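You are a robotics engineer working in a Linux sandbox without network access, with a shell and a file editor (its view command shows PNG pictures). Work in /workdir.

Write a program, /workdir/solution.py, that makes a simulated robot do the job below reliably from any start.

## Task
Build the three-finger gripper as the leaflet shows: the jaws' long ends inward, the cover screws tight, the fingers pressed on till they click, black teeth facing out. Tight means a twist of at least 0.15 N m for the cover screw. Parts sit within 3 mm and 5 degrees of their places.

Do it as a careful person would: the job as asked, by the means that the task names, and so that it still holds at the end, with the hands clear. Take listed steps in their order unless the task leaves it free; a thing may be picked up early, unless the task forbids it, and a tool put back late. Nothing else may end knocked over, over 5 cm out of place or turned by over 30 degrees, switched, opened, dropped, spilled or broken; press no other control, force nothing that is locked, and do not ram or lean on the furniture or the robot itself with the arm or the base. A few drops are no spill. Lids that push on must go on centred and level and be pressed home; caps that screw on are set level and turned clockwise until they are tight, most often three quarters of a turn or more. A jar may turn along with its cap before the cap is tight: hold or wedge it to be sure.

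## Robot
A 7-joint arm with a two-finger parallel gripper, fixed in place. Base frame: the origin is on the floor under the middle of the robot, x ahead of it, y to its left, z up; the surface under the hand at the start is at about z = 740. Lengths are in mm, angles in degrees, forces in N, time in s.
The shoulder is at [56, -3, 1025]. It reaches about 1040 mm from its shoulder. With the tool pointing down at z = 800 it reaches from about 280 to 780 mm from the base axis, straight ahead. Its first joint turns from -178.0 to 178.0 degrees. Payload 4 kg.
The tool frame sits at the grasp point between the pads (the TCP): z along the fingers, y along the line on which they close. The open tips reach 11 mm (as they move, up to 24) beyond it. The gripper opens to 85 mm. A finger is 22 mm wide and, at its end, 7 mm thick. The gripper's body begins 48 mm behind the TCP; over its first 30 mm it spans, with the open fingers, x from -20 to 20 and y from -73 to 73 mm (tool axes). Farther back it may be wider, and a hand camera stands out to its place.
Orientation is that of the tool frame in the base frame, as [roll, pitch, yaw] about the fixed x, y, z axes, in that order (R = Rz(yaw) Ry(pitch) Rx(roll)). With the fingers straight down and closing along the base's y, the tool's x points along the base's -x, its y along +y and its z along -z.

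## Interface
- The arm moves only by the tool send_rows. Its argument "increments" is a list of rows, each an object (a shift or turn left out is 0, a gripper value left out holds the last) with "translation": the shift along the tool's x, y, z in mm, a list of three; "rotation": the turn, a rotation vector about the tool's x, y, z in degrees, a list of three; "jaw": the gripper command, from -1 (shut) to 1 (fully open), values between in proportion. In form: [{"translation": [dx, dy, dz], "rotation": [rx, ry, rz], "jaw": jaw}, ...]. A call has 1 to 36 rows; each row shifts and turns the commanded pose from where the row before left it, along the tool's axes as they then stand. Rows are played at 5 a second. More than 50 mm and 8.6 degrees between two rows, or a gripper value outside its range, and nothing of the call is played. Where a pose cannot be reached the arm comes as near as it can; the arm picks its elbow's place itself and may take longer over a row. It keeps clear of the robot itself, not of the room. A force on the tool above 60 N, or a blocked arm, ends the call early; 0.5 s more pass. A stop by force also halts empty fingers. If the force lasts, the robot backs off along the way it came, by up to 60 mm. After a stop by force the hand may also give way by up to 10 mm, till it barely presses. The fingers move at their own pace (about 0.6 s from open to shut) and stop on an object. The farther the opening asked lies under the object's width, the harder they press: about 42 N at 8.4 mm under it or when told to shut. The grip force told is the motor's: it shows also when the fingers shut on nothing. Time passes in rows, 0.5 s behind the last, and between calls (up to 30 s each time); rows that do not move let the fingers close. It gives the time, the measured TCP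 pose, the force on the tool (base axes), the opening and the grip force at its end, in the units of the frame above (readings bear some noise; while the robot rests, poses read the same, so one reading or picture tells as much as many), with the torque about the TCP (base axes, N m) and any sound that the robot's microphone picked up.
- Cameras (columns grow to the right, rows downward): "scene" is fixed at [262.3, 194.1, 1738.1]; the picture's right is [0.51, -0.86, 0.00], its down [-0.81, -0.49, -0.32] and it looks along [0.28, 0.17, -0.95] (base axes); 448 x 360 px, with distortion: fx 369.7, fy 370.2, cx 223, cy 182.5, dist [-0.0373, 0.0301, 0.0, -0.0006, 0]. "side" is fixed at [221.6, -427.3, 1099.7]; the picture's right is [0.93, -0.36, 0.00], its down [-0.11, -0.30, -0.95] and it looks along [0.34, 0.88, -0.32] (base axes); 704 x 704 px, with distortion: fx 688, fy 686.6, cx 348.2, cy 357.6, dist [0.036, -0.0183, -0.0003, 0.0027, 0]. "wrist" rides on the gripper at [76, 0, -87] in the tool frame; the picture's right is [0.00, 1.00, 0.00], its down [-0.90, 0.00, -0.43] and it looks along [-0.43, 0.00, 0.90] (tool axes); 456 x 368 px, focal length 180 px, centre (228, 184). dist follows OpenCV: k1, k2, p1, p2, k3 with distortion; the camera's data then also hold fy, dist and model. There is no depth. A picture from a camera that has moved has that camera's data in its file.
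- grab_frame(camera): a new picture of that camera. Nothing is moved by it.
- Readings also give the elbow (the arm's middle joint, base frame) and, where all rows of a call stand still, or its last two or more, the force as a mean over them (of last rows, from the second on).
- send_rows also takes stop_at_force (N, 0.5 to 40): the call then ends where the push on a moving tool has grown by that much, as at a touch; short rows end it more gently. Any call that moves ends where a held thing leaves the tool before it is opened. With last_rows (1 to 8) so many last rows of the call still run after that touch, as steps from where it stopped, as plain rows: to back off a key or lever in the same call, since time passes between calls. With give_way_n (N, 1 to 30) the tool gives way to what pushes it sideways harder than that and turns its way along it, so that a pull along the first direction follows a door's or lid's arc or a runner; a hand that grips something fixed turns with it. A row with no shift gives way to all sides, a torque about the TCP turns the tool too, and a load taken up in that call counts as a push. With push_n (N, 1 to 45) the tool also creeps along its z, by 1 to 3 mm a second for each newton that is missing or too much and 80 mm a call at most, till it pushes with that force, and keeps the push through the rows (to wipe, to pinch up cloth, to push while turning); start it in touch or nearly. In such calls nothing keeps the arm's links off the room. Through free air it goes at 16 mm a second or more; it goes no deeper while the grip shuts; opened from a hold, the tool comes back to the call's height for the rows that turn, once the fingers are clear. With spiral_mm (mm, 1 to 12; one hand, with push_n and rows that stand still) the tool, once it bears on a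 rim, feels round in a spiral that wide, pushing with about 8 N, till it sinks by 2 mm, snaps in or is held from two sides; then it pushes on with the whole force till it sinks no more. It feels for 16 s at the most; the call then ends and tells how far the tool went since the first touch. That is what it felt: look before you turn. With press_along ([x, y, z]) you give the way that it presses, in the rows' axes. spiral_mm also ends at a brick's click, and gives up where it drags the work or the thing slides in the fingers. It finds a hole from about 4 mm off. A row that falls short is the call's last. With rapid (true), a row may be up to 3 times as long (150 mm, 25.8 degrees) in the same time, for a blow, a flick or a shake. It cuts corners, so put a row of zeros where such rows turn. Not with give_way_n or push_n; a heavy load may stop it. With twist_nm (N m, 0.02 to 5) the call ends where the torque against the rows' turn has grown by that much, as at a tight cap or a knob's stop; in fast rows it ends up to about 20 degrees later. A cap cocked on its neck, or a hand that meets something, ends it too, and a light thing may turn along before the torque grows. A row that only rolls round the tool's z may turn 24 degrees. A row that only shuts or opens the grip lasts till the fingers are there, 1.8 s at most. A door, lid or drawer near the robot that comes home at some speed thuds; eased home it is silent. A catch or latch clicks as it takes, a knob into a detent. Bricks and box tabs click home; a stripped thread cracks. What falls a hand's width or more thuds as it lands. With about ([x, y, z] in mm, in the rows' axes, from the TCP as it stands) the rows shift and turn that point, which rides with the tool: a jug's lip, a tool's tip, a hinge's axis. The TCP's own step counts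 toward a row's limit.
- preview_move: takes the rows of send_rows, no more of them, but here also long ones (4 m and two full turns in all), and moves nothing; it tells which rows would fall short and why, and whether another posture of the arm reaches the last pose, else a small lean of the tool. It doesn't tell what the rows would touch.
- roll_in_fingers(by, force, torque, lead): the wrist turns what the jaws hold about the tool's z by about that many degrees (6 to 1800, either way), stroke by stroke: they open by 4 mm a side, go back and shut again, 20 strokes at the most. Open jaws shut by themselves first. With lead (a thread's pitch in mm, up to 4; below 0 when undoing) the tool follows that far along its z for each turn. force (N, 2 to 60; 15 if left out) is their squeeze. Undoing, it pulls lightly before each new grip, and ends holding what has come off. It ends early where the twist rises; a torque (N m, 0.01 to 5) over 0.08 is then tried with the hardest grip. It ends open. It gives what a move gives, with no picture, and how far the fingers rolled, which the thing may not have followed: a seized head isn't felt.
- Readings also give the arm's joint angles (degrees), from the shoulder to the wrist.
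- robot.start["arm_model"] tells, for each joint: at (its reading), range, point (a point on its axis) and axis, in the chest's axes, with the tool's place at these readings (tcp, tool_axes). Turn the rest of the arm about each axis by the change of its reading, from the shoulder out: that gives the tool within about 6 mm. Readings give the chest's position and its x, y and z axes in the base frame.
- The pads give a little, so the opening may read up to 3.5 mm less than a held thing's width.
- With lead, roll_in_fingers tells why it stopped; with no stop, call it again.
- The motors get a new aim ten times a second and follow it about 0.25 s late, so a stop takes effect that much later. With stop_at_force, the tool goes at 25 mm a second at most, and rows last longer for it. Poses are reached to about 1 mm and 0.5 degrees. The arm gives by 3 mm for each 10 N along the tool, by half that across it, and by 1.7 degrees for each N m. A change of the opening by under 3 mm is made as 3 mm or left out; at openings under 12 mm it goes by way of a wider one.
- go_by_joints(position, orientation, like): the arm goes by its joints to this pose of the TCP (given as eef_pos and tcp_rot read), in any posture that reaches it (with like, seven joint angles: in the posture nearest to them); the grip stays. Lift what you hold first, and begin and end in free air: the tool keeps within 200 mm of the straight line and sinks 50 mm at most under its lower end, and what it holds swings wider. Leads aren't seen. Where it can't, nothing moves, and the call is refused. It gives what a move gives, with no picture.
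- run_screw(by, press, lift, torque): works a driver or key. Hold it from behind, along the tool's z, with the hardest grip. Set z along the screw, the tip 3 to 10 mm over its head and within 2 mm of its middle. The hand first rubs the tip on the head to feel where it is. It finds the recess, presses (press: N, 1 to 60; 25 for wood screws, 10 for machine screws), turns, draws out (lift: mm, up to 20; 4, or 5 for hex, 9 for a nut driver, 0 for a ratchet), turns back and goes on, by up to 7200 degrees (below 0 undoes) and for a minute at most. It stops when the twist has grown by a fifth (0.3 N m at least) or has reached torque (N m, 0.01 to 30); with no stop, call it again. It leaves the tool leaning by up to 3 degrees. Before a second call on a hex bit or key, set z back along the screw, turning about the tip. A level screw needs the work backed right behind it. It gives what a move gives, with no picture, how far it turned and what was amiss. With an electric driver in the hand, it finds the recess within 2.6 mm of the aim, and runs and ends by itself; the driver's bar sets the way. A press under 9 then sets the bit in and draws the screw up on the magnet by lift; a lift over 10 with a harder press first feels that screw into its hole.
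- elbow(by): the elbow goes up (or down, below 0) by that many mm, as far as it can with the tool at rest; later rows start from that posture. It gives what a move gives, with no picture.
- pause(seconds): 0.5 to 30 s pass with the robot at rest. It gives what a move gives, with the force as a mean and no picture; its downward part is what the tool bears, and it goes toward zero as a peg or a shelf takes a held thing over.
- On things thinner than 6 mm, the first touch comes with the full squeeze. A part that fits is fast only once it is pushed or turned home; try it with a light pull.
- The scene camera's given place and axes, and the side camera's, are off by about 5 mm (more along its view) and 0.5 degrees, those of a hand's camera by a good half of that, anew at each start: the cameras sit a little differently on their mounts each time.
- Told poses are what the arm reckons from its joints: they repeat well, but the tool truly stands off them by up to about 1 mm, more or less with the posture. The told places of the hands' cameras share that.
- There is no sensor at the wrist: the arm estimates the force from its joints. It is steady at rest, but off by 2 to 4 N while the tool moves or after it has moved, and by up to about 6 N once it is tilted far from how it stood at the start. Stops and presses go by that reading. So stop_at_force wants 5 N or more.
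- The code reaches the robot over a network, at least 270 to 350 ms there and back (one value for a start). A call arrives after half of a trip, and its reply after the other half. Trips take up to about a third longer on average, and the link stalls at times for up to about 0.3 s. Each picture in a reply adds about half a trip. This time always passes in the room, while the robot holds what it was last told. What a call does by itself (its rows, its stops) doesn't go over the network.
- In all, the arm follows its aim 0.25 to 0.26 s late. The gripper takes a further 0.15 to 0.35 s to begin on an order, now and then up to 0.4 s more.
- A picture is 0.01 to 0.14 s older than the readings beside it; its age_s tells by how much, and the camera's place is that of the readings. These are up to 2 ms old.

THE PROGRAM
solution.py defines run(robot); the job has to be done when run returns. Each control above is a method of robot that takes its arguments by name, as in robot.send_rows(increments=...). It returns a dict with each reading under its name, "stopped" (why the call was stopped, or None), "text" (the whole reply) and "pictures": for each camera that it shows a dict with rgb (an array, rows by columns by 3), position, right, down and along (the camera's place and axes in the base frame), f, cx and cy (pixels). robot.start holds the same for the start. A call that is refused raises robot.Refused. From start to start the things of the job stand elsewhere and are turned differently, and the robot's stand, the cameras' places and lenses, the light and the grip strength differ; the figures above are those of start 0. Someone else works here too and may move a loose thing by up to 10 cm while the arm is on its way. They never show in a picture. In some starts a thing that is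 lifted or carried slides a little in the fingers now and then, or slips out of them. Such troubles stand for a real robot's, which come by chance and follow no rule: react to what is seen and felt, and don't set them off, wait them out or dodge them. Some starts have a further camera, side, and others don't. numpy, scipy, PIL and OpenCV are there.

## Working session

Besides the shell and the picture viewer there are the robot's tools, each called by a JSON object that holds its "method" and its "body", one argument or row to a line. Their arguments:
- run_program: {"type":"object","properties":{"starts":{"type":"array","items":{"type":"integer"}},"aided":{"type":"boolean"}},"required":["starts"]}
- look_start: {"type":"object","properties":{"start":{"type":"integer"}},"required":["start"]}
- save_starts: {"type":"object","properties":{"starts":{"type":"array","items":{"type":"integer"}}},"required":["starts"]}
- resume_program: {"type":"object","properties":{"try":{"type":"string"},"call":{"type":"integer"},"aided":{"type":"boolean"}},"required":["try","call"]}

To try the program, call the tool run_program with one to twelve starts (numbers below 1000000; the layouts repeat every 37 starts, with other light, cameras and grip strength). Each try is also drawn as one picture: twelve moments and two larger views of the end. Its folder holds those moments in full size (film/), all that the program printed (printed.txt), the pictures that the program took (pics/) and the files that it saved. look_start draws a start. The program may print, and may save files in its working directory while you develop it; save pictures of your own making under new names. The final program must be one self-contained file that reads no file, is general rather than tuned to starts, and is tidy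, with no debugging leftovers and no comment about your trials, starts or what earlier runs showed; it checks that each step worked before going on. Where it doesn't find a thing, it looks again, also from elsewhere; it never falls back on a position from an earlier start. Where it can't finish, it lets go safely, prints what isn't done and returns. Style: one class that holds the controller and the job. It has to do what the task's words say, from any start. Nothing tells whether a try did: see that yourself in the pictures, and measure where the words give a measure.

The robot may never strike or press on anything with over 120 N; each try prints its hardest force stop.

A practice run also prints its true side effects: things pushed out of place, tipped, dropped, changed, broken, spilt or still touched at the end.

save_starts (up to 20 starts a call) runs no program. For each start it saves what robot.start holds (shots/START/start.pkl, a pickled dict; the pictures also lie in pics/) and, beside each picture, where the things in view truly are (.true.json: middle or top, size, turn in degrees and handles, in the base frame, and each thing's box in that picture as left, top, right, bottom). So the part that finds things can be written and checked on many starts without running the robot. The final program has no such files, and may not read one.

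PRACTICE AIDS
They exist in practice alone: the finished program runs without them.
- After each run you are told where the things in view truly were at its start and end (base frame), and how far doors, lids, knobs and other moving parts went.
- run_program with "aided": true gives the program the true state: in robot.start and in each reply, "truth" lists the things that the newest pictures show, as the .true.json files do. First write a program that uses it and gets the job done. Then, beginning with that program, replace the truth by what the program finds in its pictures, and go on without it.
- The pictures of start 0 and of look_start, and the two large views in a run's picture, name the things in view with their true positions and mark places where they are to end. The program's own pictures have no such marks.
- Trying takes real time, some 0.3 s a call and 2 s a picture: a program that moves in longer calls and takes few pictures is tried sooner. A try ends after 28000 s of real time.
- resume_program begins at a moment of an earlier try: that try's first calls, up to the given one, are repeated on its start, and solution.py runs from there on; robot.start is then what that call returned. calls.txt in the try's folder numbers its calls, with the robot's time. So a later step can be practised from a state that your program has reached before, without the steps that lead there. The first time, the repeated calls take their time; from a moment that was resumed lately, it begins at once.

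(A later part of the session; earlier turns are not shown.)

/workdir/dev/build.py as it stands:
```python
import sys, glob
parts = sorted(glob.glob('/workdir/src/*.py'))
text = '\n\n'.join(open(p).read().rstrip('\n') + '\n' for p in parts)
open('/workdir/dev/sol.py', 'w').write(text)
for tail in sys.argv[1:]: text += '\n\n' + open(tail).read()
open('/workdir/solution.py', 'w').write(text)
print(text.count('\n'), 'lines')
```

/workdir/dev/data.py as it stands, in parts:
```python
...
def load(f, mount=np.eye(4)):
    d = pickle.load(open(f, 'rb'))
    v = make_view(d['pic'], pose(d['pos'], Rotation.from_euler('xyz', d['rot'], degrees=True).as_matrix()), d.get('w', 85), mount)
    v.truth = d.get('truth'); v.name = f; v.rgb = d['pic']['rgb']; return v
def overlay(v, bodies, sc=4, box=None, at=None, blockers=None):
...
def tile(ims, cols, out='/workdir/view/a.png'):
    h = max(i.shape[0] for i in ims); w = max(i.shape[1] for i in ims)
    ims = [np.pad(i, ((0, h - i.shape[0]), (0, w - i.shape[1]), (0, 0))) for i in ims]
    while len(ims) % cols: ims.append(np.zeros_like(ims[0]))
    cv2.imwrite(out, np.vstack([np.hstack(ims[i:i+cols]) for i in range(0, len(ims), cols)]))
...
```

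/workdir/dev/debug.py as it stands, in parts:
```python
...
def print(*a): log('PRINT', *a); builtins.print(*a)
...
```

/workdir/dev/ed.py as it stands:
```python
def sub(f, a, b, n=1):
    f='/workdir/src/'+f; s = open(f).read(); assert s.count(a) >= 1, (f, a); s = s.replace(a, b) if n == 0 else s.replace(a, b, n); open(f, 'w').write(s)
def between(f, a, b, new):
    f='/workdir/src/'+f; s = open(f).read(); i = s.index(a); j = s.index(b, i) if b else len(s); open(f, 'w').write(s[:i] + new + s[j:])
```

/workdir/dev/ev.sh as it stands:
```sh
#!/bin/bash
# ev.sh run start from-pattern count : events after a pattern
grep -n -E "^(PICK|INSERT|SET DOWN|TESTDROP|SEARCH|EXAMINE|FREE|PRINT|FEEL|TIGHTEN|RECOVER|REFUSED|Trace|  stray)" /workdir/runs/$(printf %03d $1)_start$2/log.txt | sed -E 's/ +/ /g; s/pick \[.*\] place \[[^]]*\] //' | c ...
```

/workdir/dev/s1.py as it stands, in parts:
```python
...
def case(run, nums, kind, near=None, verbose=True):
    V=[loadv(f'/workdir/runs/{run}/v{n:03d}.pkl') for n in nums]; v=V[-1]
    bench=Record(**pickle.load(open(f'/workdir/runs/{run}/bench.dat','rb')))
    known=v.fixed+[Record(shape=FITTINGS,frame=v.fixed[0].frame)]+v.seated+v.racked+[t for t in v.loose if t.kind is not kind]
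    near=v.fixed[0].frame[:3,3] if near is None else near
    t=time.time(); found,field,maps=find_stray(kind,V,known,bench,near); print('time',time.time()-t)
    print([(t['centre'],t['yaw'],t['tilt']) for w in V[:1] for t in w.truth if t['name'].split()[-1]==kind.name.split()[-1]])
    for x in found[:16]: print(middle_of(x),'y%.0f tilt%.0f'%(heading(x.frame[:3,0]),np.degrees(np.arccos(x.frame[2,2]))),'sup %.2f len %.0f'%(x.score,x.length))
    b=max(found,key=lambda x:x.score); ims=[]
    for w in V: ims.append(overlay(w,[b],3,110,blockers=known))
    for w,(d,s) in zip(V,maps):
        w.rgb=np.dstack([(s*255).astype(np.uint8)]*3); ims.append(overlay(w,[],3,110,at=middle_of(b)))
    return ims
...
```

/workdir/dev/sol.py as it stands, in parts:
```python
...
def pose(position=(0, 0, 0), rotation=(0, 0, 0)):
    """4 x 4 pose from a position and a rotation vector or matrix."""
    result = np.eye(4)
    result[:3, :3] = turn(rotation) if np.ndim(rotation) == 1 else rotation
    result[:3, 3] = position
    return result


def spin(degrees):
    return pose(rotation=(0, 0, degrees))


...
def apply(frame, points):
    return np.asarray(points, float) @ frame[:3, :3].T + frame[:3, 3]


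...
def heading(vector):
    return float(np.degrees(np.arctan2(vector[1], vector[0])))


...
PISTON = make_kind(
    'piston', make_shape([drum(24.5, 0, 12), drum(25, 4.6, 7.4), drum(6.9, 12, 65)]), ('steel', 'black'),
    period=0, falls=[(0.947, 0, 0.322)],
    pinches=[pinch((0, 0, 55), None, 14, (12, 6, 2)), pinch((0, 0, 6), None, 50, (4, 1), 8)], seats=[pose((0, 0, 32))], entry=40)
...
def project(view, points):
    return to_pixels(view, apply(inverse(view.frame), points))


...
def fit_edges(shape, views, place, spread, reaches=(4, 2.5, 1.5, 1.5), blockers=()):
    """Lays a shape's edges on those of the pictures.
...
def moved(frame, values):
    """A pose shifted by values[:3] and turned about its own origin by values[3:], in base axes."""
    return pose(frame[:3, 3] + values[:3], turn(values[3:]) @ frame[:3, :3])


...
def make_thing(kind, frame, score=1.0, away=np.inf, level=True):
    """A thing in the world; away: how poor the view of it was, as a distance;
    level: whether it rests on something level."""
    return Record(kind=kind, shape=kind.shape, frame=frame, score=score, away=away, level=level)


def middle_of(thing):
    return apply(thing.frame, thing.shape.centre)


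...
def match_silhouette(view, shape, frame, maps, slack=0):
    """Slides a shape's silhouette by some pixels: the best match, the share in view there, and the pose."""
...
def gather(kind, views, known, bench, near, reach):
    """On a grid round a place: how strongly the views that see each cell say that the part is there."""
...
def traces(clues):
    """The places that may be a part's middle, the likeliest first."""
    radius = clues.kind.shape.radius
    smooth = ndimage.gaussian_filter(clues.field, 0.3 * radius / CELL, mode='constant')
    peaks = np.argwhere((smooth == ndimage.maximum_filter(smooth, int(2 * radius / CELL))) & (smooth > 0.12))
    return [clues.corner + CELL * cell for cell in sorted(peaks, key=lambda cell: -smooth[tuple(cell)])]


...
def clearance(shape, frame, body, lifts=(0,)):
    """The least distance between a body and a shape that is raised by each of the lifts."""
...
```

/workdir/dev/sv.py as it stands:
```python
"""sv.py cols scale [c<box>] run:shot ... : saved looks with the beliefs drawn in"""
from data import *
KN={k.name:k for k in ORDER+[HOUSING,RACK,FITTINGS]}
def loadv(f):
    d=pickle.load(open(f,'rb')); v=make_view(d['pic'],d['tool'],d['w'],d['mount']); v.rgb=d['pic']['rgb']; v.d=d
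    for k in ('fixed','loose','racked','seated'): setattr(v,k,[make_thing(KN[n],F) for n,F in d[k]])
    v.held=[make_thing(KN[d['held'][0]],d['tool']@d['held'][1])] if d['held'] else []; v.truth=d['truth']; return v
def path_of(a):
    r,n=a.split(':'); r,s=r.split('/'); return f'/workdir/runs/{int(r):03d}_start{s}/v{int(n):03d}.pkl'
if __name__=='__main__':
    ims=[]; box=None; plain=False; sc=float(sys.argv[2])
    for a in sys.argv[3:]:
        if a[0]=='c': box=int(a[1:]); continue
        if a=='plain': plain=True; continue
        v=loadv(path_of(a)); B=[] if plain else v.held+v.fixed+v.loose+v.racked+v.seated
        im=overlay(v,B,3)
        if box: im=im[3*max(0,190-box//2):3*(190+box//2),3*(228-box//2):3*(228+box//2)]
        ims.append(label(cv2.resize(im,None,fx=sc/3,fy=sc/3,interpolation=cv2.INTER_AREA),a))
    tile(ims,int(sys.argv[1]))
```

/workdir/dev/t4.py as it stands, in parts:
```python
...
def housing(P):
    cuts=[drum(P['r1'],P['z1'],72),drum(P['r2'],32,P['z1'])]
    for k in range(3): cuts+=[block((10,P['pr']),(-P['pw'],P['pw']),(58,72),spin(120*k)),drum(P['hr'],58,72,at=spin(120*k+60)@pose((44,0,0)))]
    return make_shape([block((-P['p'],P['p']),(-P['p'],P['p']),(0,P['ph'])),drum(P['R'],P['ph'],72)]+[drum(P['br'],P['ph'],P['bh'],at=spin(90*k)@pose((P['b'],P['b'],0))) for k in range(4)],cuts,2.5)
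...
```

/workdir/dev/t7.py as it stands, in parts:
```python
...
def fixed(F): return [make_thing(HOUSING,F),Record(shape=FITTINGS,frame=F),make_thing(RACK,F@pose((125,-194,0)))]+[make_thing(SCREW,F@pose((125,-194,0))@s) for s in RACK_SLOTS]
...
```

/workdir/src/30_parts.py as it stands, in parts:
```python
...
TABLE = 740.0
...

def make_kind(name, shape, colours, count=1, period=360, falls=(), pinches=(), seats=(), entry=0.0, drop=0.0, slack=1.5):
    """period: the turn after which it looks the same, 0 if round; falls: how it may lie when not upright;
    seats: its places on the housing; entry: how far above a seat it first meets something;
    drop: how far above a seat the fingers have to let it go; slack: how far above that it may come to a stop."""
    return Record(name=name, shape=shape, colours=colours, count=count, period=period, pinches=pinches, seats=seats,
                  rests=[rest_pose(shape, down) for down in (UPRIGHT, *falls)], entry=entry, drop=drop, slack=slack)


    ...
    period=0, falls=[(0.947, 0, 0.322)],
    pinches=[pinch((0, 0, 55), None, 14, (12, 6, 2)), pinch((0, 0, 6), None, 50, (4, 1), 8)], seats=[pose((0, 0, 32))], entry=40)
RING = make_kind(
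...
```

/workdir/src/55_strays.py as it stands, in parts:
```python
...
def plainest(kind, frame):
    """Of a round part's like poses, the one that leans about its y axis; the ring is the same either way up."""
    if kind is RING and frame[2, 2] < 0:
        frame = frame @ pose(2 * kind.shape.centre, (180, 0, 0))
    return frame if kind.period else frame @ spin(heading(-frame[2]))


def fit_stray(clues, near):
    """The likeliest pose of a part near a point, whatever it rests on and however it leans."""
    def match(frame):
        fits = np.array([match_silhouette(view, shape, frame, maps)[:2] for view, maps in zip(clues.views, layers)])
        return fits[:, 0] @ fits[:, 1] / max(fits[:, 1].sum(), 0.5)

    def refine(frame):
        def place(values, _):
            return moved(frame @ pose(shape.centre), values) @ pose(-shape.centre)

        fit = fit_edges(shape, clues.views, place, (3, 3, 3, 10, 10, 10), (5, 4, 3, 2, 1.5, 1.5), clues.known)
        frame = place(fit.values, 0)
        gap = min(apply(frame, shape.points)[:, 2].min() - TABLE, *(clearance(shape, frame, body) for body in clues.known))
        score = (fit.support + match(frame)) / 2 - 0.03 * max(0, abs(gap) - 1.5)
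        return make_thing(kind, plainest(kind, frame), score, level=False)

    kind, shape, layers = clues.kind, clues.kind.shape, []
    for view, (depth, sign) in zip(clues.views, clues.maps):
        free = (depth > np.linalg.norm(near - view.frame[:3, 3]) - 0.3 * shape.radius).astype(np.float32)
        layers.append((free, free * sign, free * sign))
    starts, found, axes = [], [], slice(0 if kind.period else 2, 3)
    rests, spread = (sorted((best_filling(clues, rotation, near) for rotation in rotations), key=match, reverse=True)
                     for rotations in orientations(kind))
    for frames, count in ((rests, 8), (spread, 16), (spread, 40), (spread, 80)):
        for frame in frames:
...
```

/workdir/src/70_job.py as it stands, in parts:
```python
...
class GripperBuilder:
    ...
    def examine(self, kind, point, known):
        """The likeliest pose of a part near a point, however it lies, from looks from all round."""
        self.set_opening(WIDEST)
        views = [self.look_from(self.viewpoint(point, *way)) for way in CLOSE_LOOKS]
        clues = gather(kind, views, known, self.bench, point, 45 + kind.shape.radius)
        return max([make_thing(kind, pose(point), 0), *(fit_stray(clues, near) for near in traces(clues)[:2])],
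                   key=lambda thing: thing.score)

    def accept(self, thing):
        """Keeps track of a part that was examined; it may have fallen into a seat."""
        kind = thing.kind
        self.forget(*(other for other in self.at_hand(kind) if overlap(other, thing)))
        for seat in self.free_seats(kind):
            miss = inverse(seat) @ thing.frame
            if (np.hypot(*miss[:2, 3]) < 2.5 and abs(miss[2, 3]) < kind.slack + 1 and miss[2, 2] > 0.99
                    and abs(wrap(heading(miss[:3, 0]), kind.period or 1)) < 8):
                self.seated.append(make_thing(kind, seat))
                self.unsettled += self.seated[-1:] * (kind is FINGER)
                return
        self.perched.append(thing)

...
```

```bash
cd /workdir/dev && python3 sv.py 5 2.2 plain c150 28/14:17 28/14:18 28/14:19 28/14:20 28/14:21 28/15:17 28/15:18 28/15:19 28/15:20 28/15:21 28/35:21 28/35:22 28/35:23 28/35:24 28/35:25
```

```text
(no output)
```

View /workdir/view/a.png

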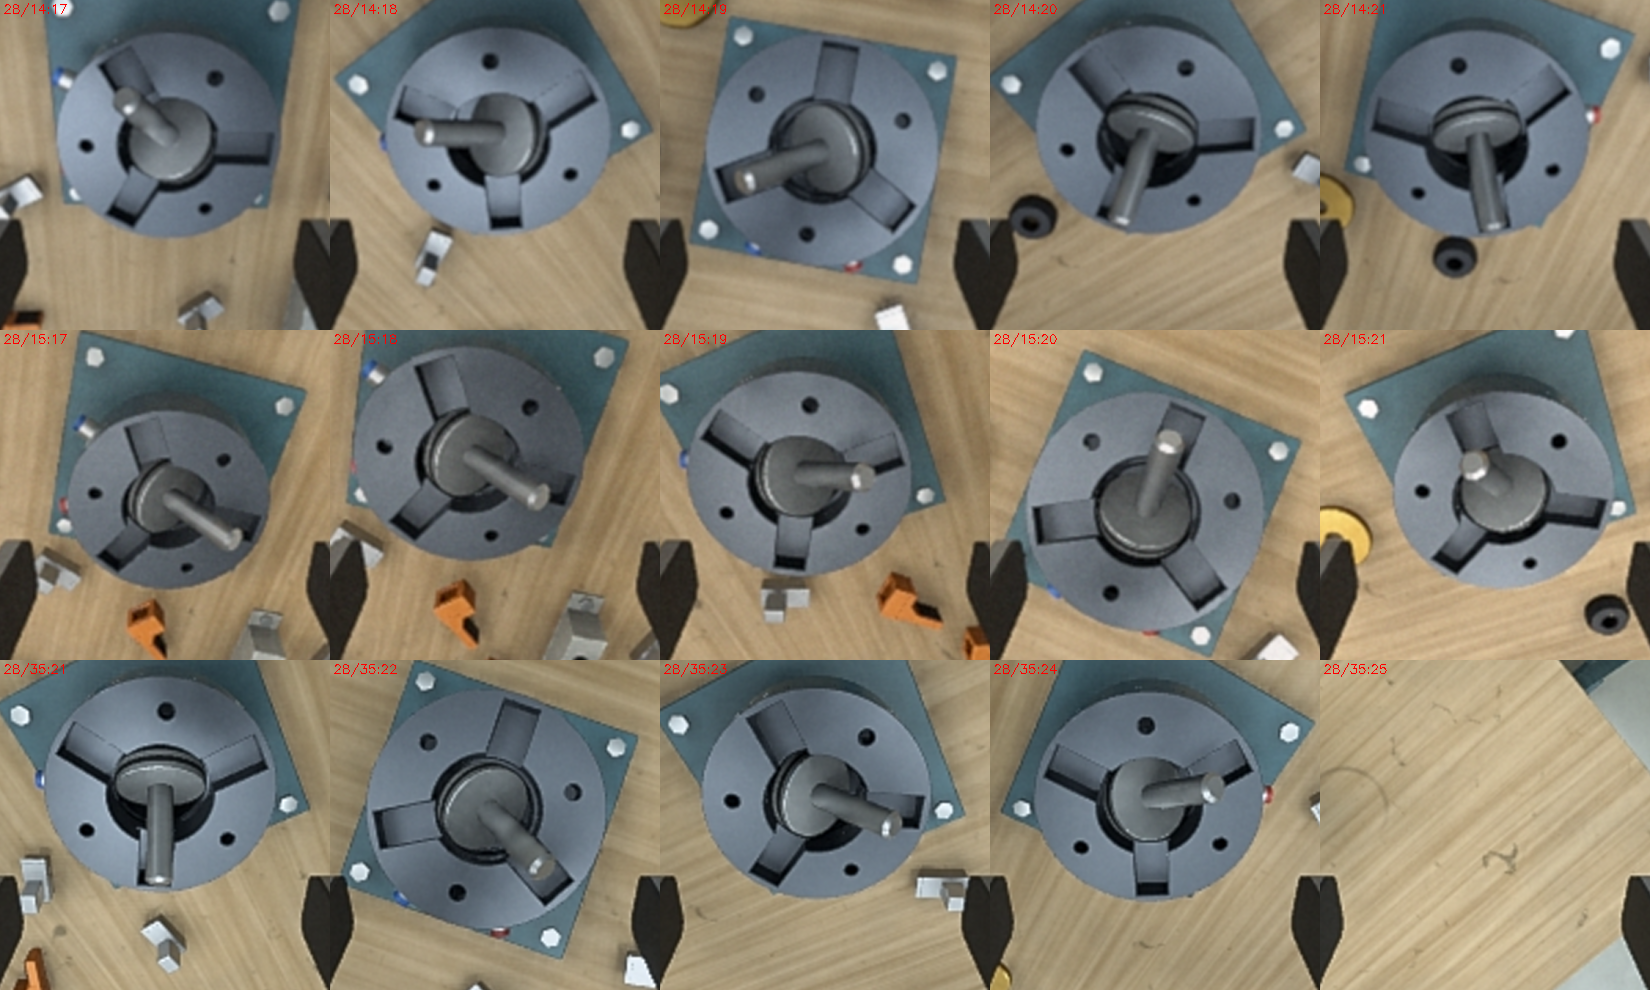

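```bash
cd /workdir/dev && cat slips.py; python3 slips.py 15 16 17 23 25 28 2>/dev/null; cat s6.py | head -50
```

```text
import glob,re,sys,numpy as np
for f in sorted(sum((glob.glob(f'/workdir/runs/{int(r):03d}_*/log.txt') for r in sys.argv[1:]),[])):
    L=open(f).read().split('\n'); H=None
    for i,l in enumerate(L):
        if l.startswith('SURVEY'): H=np.array(l.split('[')[1].split(']')[0].split(),float)
        if 'slipped out' in l:
            j=max(k for k in range(i) if L[k].startswith('PICK ')); c=[x for x in L[j:i] if x.startswith('   #')]
            g=[k for k,x in enumerate(L[j:i]) if 'grip pick' in x]; after=[x for x in L[j+(g[0] if g else 0):i] if x.startswith('   #')]
            pos=lambda x:np.array(re.search(r'\[([^\]]*)\] \[',x.split('}')[-1] if '} [' in x else x).group(1).split(),float)
            try:
                p=pos(c[-1]); P=np.array(L[j].split('@[')[1].split(']')[0].split(),float)
                print(f.split('/')[-2],L[j][5:11],'seat' if ('seated' in L[j] or 'final True' in L[j]) else 'aside','call',len(after),c[-1].split()[2],'from pick',round(np.hypot(*(p-P)[:2])),'to housing',round(np.hypot(*(p-H)[:2])),'z',round(p[2]-740))
            except Exception as e: print(f,'?',c[-1][:100])
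016_start0 cone@[ seat call 6 send19 from pick 25 to housing 264 z 70
016_start10 gland  seat call 6 send16 from pick 0 to housing 213 z 54
/workdir/runs/016_start10/log.txt ?    #250 t506 send6 {'stop_at_force': 13} [408.2 364.3 794.3] [41.3  0.5  0. ] F [ 1.  -0.1  0. ] w 2
016_start10 cover@ seat call 6 send16 from pick 36 to housing 200 z 80
016_start19 gland  seat call 6 send14 from pick 22 to housing 141 z 77
016_start19 gland  seat call 7 send14 from pick 18 to housing 145 z 72
016_start19 jaw@[4 seat call 6 send15 from pick 5 to housing 142 z 88
017_start0 jaw@[4 seat call 1 send13 from pick 6 to housing 138 z 90
017_start0 jaw@[6 seat call 1 send15 from pick 100 to housing 96 z 129
017_start0 jaw@[3 seat call 1 send19 from pick 254 to housing 45 z 153
017_start10 cone@[ seat call 1 send18 from pick 203 to housing 75 z 124
017_start14 piston seat call 1 send14 from pick 1 to housing 116 z 124
017_start14 piston seat call 1 send14 from pick 0 to housing 118 z 147
017_start19 gland  seat call 1 send15 from pick 22 to housing 141 z 76
017_start28 jaw@[6 seat call 1 send16 from pick 80 to housing 115 z 118
017_start35 gland  seat call 1 send17 from pick 52 to housing 202 z 66
017_start35 gland  seat call 1 send17 from pick 31 to housing 199 z 66
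017_start35 cover@ aside call 1 send18 from pick 190 to housing 331 z 76
017_start35 cover@ seat call 1 send22 from pick 21 to housing 333 z 76
017_start35 finger aside call 1 send35 from pick 1 to housing 302 z 124
017_start35 finger aside call 1 send25 from pick 4 to housing 315 z 136
017_start35 finger seat call 1 send21 from pick 80 to housing 324 z 70
023_start1 screw@ aside call 1 send20 from pick 84 to housing 342 z 74
023_start1 finger aside call 1 send29 from pick 3 to housing 111 z 87
023_start34 finger aside call 1 send19 from pick 16 to housing 148 z 76
025_start20 jaw@[6 seat call 1 send28 from pick 87 to housing 60 z 131
025_start20 jaw@[4 seat call 1 send20 from pick 82 to housing 85 z 148
025_start20 cover@ aside call 1 send19 from pick 324 to housing 239 z 80
025_start23 piston seat call 1 send14 from pick 113 to housing 77 z 154
025_start23 piston aside call 1 send36 from pick 24 to housing 211 z 79
025_start9 jaw@[5 seat call 1 send13 from pick 67 to housing 55 z 153
028_start0 jaw@[4 aside call 1 send17 from pick 7 to housing 100 z 108
028_start0 cover@ aside call 1 send17 from pick 29 to housing 262 z 75
028_start0 finger aside call 1 send33 from pick 21 to housing 88 z 135
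028_start0 finger seat call 1 send16 from pick 138 to housing 97 z 125
028_start10 finger seat call 1 send18 from pick 78 to housing 187 z 71
028_start10 finger aside call 1 send22 from pick 1 to housing 258 z 78
028_start23 jaw@[  seat call 1 send22 from pick 23 to housing 327 z 85
028_start23 jaw@[  seat call 1 send22 from pick 311 to housing 39 z 154
028_start23 cover@ seat call 1 send21 from pick 183 to housing 155 z 107
028_start23 finger seat call 1 send24 from pick 76 to housing 279 z 84
028_start30 finger seat call 1 send23 from pick 76 to housing 364 z 71
028_start33 jaw@[5 seat call 1 send19 from pick 20 to housing 104 z 109
028_start33 jaw@[7 seat call 1 send15 from pick 113 to housing 68 z 151
028_start35 piston seat call 1 send14 from pick 0 to housing 161 z 114
028_start36 jaw@[3 seat call 1 send18 from pick 38 to housing 197 z 85
from s2 import *
def extra(run,first,kind):
    V=[loadv(f'{run}/v{first+n:03d}.pkl') for n in range(5)]; v=V[0]; bench=Record(**pickle.load(open(f'{run}/bench.dat','rb')))
    known=v.fixed+v.seated+v.racked+[x for x in v.loose]; word=kind.name.split()[-1]
    t=[t for t in V[1].truth if t['name'].split()[-1]==word and t['tilt']>10][0]
    return kind,V,known,bench,t,v
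X={100:('/workdir/runs/023_start13',85,COVER),101:('/workdir/runs/023_start31',132,JAW),102:('/workdir/runs/023_start11',124,SCREW)}
def job(n):
    kind,V,known,bench,t,v=extra(*X[n]) if n in X else setup(CASES[n]); t0=time.time(); c=np.array(t['centre'])
    clues=gather(kind,V,known,bench,c,45+kind.shape.radius); F=[fit_stray(clues,p) for p in traces(clues)[:2]]
    if not F: return n,kind.name,False,0,'no trace'
    x=max(F,key=lambda x:x.score)
    return n,kind.name,bool(good(x,t)),round(x.score,2),f"off {np.linalg.norm(middle_of(x)-c):.1f} t{tilt(x.frame):.0f}/{t['tilt']} other {[round(y.score,2) for y in F if y is not x]} {time.time()-t0:.0f}s"
if __name__=='__main__':
    R=[]
    for r in Pool(2).imap(job,eval(sys.argv[1])):
        R.append(r)
        if not r[2] or r[3]<0.56 or r[0]>=100: print(*r,flush=True)
    print(sum(r[2] for r in R),'of',len(R))
```

```bash
cd /workdir/dev && python3 build.py > /dev/null; cat > c5.py <<'E'
from sv import *
import time, sol
ims=[]
for run,first in (('028_start14',17),('028_start15',17),('028_start35',20)):
    b=Record(**pickle.load(open(f'/workdir/runs/{run}/bench.dat','rb')))
    V=[loadv(f'/workdir/runs/{run}/v{first+n:03d}.pkl') for n in range(5)]; v=V[0]
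    known=v.fixed+v.racked+v.seated+v.loose; t=[t for t in V[1].truth if 'piston' in t['name']][0]; c=np.array(t['centre'])
    h=heading(c-v.fixed[0].frame[:3,3]); F=pose(c)@spin(h)@pose(rotation=(0,t['tilt'],0))@pose(-PISTON.shape.centre)
    cl=gather(PISTON,V,known,b,c,45+PISTON.shape.radius); T=traces(cl); print(run,t['centre'],t['tilt'],T[:3])
    shape=PISTON.shape
    place=lambda values,_: moved(F@pose(shape.centre),values)@pose(-shape.centre)
    fit=fit_edges(shape,V,place,(3,3,3,10,10,10),(5,4,3,2,1.5,1.5),known); G=place(fit.values,0)
    L=[]
    for view,(depth,sign) in zip(V,cl.maps):
        free=(depth>np.linalg.norm(T[0]-view.frame[:3,3])-0.3*shape.radius).astype(np.float32); L.append(match_silhouette(view,shape,G,(free,free*sign,free*sign))[:2])
    print('  sup',round(fit.support,2),fit.values,'match',np.array(L).T,'gap',min(clearance(shape,G,k) for k in known))
    for n in (0,2):
        ims.append(overlay(V[n],[make_thing(PISTON,G)],3,130,blockers=known))
        p=project(V[n],c).astype(int)-65; ims.append(cv2.resize(np.repeat((cl.maps[n][1]*255).astype(np.uint8)[p[1]:p[1]+130,p[0]:p[0]+130,None],3,2),None,fx=3,fy=3))
tile(ims,4)
E
OMP_NUM_THREADS=1 python3 c5.py
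```

```text
028_start14 [567.0, 114.0, 811.0] 48 [array([562.3, 106.3, 818. ])]
  sup 0.52 [-0.44 -0.1   1.03  0.74 -1.44  1.3 ] match [[0.21 0.24 0.19 0.26 0.21]
 [1.   1.   1.   1.   1.  ]] gap -0.2972482562951164
028_start15 [590.0, 251.0, 811.0] 41 [array([600.3, 252.3, 821. ])]
  sup 0.52 [-1.19  0.74 -0.21 -1.27 -1.41  0.73] match [[0.26 0.21 0.17 0.13 0.19]
 [1.   1.   1.   1.   1.  ]] gap -1.8441673775544132
028_start35 [568.0, 187.0, 811.0] 43 [array([563.3, 185.3, 818. ])]
  sup 0.58 [ 0.02  0.32 -0.5  -1.06  1.06  0.25] match [[0.23 0.22 0.15 0.31 0.21]
 [1.   1.   1.   1.   1.  ]] gap -2.0640713807058546
```

View /workdir/view/a.png

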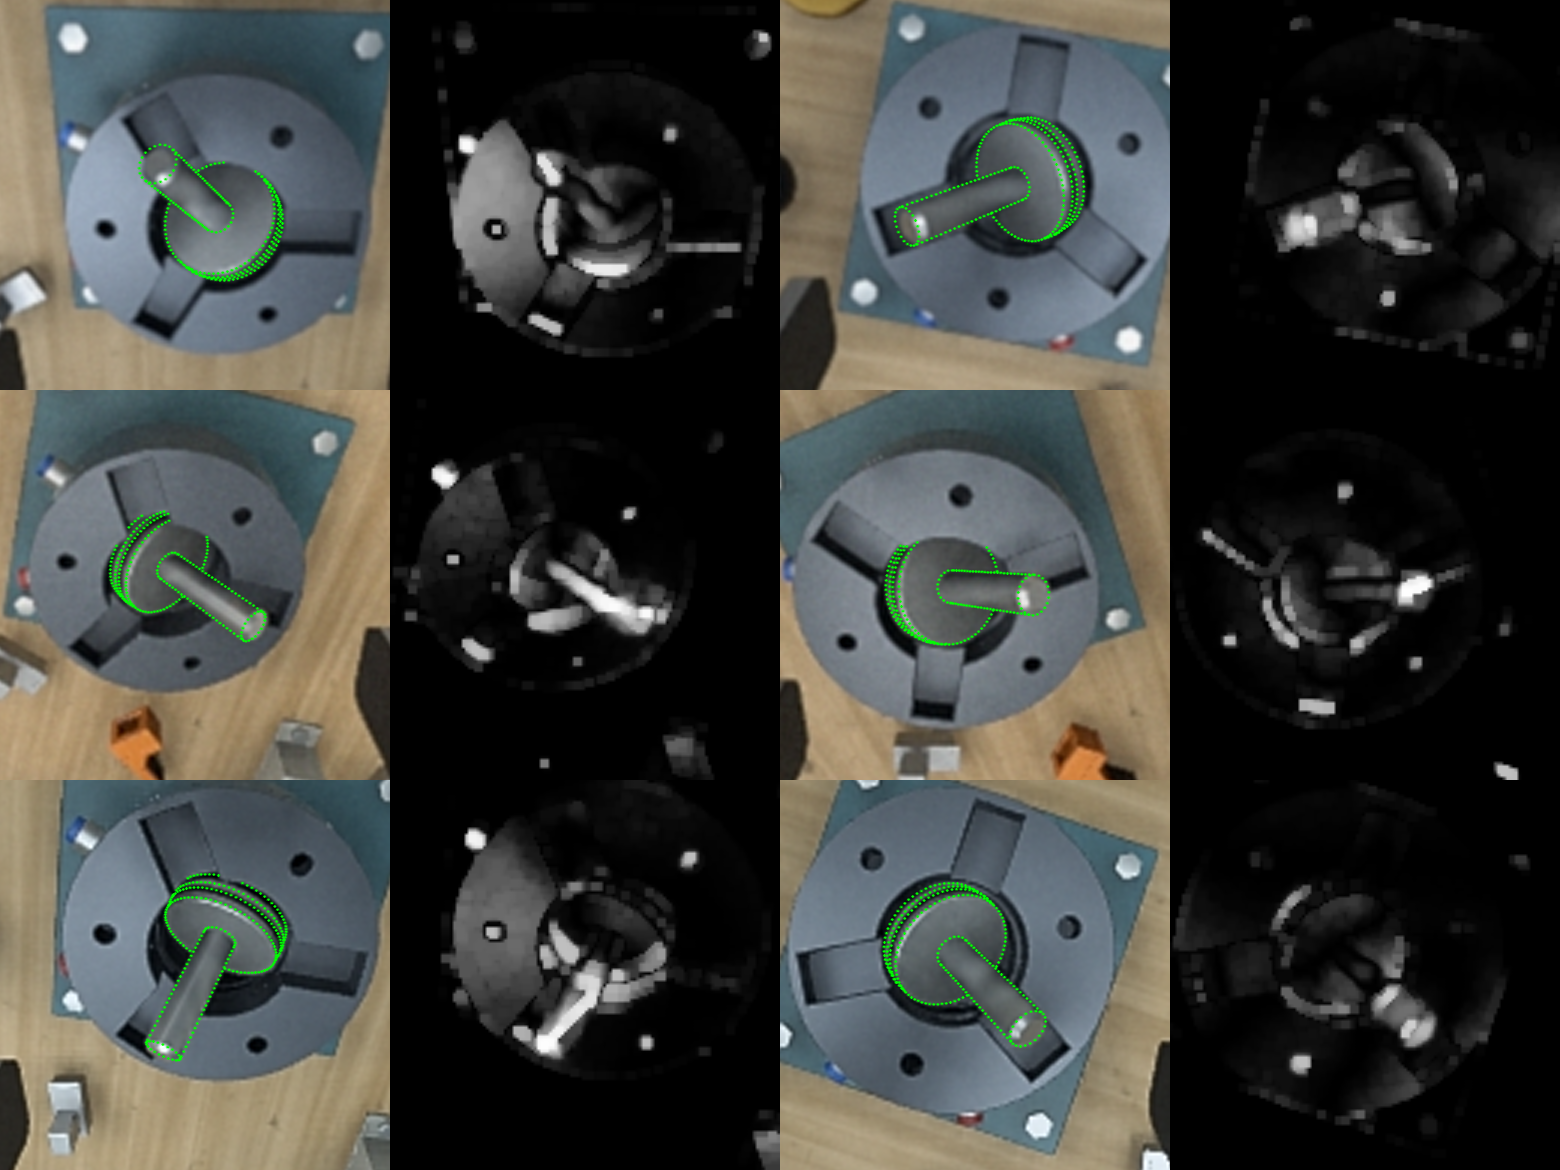

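```bash
cd /workdir/dev && python3 - <<'E'
from ed import *
between('55_strays.py', "    def refine(frame):", "    kind, shape, layers =", """    def refine(frame):
        thing = fit_leaning(clues, frame)
        thing.score += (match(thing.frame) - thing.support) / 2
        return thing

""")
sub('55_strays.py', '''def fit_stray(clues, near):''', '''def fit_leaning(clues, frame):
    """Refines a part's pose in all six ways, and rates it by its edges and by whether it rests on something."""
    def place(values, _):
        return moved(frame @ pose(shape.centre), values) @ pose(-shape.centre)

    kind, shape = clues.kind, clues.kind.shape
    fit = fit_edges(shape, clues.views, place, (3, 3, 3, 10, 10, 10), (5, 4, 3, 2, 1.5, 1.5), clues.known)
    found = place(fit.values, 0)
    gap = min(apply(found, shape.points)[:, 2].min() - TABLE, *(clearance(shape, found, body) for body in clues.known))
    thing = make_thing(kind, plainest(kind, found), fit.support - 0.03 * max(0, abs(gap) - 1.5), level=False)
    thing.support = fit.support
    return thing


def fit_stray(clues, near):''')
sub('30_parts.py', "seats=(), entry=0.0,", "seats=(), jams=(), entry=0.0,")
sub('30_parts.py', "seats: its places on the housing; entry:", "seats: its places on the housing; jams: poses in the housing in which only its edges show it;\n    entry:")
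sub('30_parts.py', "pinches=pinches, seats=seats,", "pinches=pinches, seats=seats, jams=jams,")
sub('30_parts.py', "seats=[pose((0, 0, 32))], entry=40)", """seats=[pose((0, 0, 32))], entry=40,
    jams=[pose((0, 0, 32)), *(spin(angle) @ pose((-7, 0, 48), (0, tilt, 0)) for angle in range(0, 360, 20) for tilt in (42,))])""")
E
python3 build.py >/dev/null; cat > c6.py <<'E'
from sv import *
import time, sol
cases=[('028_start14',range(17,22)),('028_start15',range(17,22)),('028_start35',range(20,25))]+[(f'025_start{s}',range(2,6)) for s in (2,5,9,12,18,20,21,22,23,24)]
for run,ns in cases:
    V=[loadv(f'/workdir/runs/{run}/v{n:03d}.pkl') for n in ns]; w=loadv(f'/workdir/runs/{run}/v011.pkl')
    for v in V: v.frame=v.told@w.d['mount']
    cl=Record(kind=PISTON,views=V,known=w.fixed); t0=time.time()
    F=[fit_leaning(cl,w.fixed[0].frame@j) for j in PISTON.jams]; x=max(F,key=lambda x:x.score)
    print(run,np.array([f.score for f in F]),middle_of(x),round(np.degrees(np.arccos(x.frame[2,2]))),'%.0fs'%(time.time()-t0))
# seated piston
for s in (2,5,9):
    w=loadv(f'/workdir/runs/025_start{s}/v011.pkl'); L=[]
    for n in range(14,24):
        v=loadv(f'/workdir/runs/025_start{s}/v{n:03d}.pkl')
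        if len(v.seated)==1: L.append(v)
    print(s,len(L),fit_leaning(Record(kind=PISTON,views=L,known=w.fixed),w.fixed[0].frame@PISTON.jams[0]).score)
E
OMP_NUM_THREADS=1 python3 c6.py
```

```text
028_start14 [0.3  0.24 0.23 0.28 0.28 0.32 0.4  0.47 0.39 0.32 0.31 0.26 0.17 0.21 0.16 0.09 0.14 0.22 0.21] [567.05 112.6  810.19] 45 4s
028_start15 [0.37 0.54 0.44 0.46 0.33 0.32 0.25 0.24 0.15 0.22 0.28 0.22 0.28 0.23 0.27 0.31 0.36 0.41 0.44] [588.27 251.86 810.74] 41 4s
028_start35 [0.32 0.31 0.27 0.24 0.19 0.18 0.19 0.2  0.13 0.33 0.36 0.36 0.43 0.57 0.47 0.41 0.39 0.35 0.28] [568.02 187.31 810.53] 42 4s
025_start2 [0.47 0.3  0.31 0.29 0.28 0.27 0.21 0.26 0.31 0.33 0.27 0.33 0.24 0.3  0.3  0.31 0.31 0.25 0.25] [575.83 101.05 809.38] 1 4s
025_start5 [0.23 0.32 0.36 0.3  0.36 0.3  0.28 0.35 0.35 0.34 0.35 0.32 0.26 0.24 0.27 0.31 0.32 0.32 0.33] [586.61 204.47 812.41] 32 3s
025_start9 [0.18 0.25 0.27 0.28 0.28 0.13 0.14 0.2  0.23 0.25 0.27 0.21 0.18 0.23 0.24 0.27 0.25 0.22 0.23] [587.48 207.95 811.67] 36 3s
025_start12 [0.23 0.26 0.21 0.26 0.22 0.23 0.22 0.24 0.29 0.27 0.24 0.24 0.2  0.2  0.24 0.29 0.28 0.23 0.27] [578.42  88.74 811.6 ] 31 3s
025_start18 [0.23 0.29 0.31 0.3  0.29 0.27 0.25 0.21 0.26 0.32 0.33 0.35 0.27 0.24 0.17 0.24 0.3  0.28 0.26] [565.   196.68 810.62] 27 4s
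025_start20 [0.24 0.3  0.29 0.32 0.3  0.33 0.31 0.31 0.27 0.33 0.32 0.34 0.26 0.3  0.29 0.34 0.33 0.31 0.31] [564.88 196.05 811.1 ] 30 4s
025_start21 [0.23 0.22 0.24 0.26 0.26 0.26 0.23 0.23 0.28 0.26 0.25 0.21 0.15 0.23 0.25 0.27 0.22 0.23 0.21] [566.12 108.44 812.17] 30 4s
025_start22 [0.35 0.21 0.21 0.22 0.26 0.23 0.22 0.2  0.16 0.25 0.22 0.23 0.16 0.18 0.23 0.26 0.26 0.23 0.19] [575.49 300.82 807.34] 3 3s
025_start23 [0.29 0.24 0.26 0.26 0.23 0.25 0.26 0.25 0.28 0.26 0.26 0.21 0.18 0.23 0.26 0.24 0.26 0.24 0.21] [575.26  99.65 802.95] 2 3s
025_start24 [0.42 0.25 0.3  0.31 0.29 0.28 0.27 0.22 0.34 0.28 0.28 0.31 0.24 0.21 0.26 0.28 0.27 0.27 0.25] [576.84 151.04 809.05] 4 4s
2 3 0.36158836902049835
5 3 0.45200340074745016
9 3 0.36306227327790647
```

```bash
cd /workdir/dev && python3 - <<'E'
from ed import *
sub('30_parts.py', "jams=[pose((0, 0, 32)), *(spin(angle) @ pose((-7, 0, 48), (0, tilt, 0)) for angle in range(0, 360, 20) for tilt in (42,))])", "jams=[spin(angle) @ pose((-7, 0, 48), (0, 43, 0)) for angle in range(0, 360, 15)])")
between('70_job.py', "        return max([make_thing(kind, pose(point), 0)", "    def accept(", """        jams = [self.housing.frame @ jam for jam in kind.jams]
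        fits = [fit_stray(clues, near) for near in traces(clues)[:2]]
        fits += [fit_leaning(clues, jam) for jam in jams if np.linalg.norm(jam[:3, 3] - point) < 70]
        return max([make_thing(kind, pose(point), 0), *fits], key=lambda thing: thing.score)

""")
E
python3 build.py > /dev/null; cat s5.py | head -30; W=250 ./ev.sh 28 32 | tail -32
```

```text
from s2 import *
R=pickle.load(open('s2.pkl','rb'))
def job(n):
    r=R[n]; kind,V,known,bench,t,v=setup(CASES[n],[8]); G=[x for x in r['F'] if x['good']]
    if not G: return f"{n} {r['name']} nofit"
    F=plainest(kind,max(G,key=lambda x:x['support']+x['match'])['frame'])
    g=GripperBuilder.__new__(GripperBuilder); g.housing=v.fixed[0]; g.fixed=known; g.perched=[]; g.loose=[]; g.seated=[]; g.bench=bench; g.moves=0; g.tool=V[0].hand.frame
    x=make_thing(kind,F,level=False); loc=apply(inverse(g.housing.frame),middle_of(x)); out=f"{n} {r['name']} r{np.hypot(*loc[:2]):.0f} z{loc[2]:.0f} t{tilt(F):.0f}:"
    for step in range(3):
        t0=time.time(); p=g.plan_for(x)
        if not p:
            try: tool,way=plan_drag(x,known,bench); return out+f' drag {apply(inverse(g.housing.frame),tool[:3,3])} from {loc} way {inverse(g.housing.frame)[:3,:3]@way} {polar(tool)[3]:.0f}'
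            except RuntimeError: return out+' **NONE**'
        a,b=polar(p.pick),polar(p.goal@inverse(p.grip))
        out+=f" {p.end[:4]}[{p.price:.0f} w{p.hold.width}/{p.opening} l{a[4]:.0f},{a[5]:.0f}>l{b[4]:.0f},{b[5]:.0f} t{tilt(p.goal):.0f} {time.time()-t0:.0f}s]"
        if p.end!='lying': break
        g.moves+=1; x=make_thing(kind,p.goal)
    return out
if __name__=='__main__':
    for s in Pool(2).imap(job,eval(sys.argv[1]) if len(sys.argv)>1 else range(len(CASES))): print(s,flush=True)
675:PRINT Setback: the arm does not reach a pose.
676:RECOVER
694:PICK jaw@[388.1 389. 757. ] y-178 tilt0 score 0.86 seated price 0.5 w12/24/24 true [388.0, 389.0, 757.0] y-177.0 tilt0 err[ 0.1 -0. 0. ]
702:INSERT jaw [553.2 236.1 798. ] tool [553.8 236.1 839.9]
709:PRINT Setback: the arm does not reach a pose.
710:RECOVER
728:PICK jaw@[388. 389.2 757. ] y179 tilt0 score 0.88 seated price 0.5 w12/24/24 true [388.0, 390.0, 757.0] y179.0 tilt0 err[-0. -0.8 0. ]
736:INSERT jaw [553.2 236.1 798. ] tool [553.6 235.5 840.6]
743:PRINT Setback: the arm does not reach a pose.
744:RECOVER
762:PICK jaw@[388.2 388.9 757. ] y179 tilt0 score 0.90 seated price 0.5 w12/24/24 true [388.0, 389.0, 757.0] y179.0 tilt0 err[ 0.2 -0.1 0. ]
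770:INSERT jaw [553.2 236.1 798. ] tool [553.5 236. 840.7]
777:PRINT Setback: the arm does not reach a pose.
778:RECOVER
796:PICK jaw@[388.7 388.7 757. ] y178 tilt0 score 0.87 seated price 0.5 w12/24/24 true [389.0, 389.0, 757.0] y179.0 tilt0 err[-0.3 -0.3 0. ]
804:INSERT jaw [553.2 236.1 798. ] tool [552.6 238.5 840.3]
811:PRINT Setback: the arm does not reach a pose.
812:RECOVER
830:PICK jaw@[389.4 389.8 757. ] y178 tilt0 score 0.89 seated price 0.5 w12/24/24 true [389.0, 390.0, 757.0] y179.0 tilt0 err[ 0.4 -0.2 0. ]
838:INSERT jaw [553.2 236.1 798. ] tool [551.7 239.9 841.4]
845:PRINT Setback: the arm does not reach a pose.
846:RECOVER
864:PICK jaw@[389.1 389.4 757. ] y180 tilt0 score 0.88 seated price 0.5 w12/24/24 true [389.0, 390.0, 757.0] y180.0 tilt0 err[ 0.1 -0.6 0. ]
872:INSERT jaw [553.2 236.1 798. ] tool [553.3 236.1 839.5]
879:PRINT Setback: the arm does not reach a pose.
880:RECOVER
898:PICK jaw@[389.1 389.5 757. ] y179 tilt0 score 0.86 seated price 0.5 w12/24/24 true [389.0, 390.0, 757.0] y179.0 tilt0 err[ 0.1 -0.5 0. ]
906:INSERT jaw [553.2 236.1 798. ] tool [552.7 237.7 839.6]
913:PRINT Setback: the arm does not reach a pose.
914:PRINT Gave up: the arm does not reach a pose.
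915:RECOVER
926:PRINT Not done: 1 jaw not fitted, 1 cover not fitted, 3 screw not fitted, 3 finger not fitted, 3 screw not tight.
```

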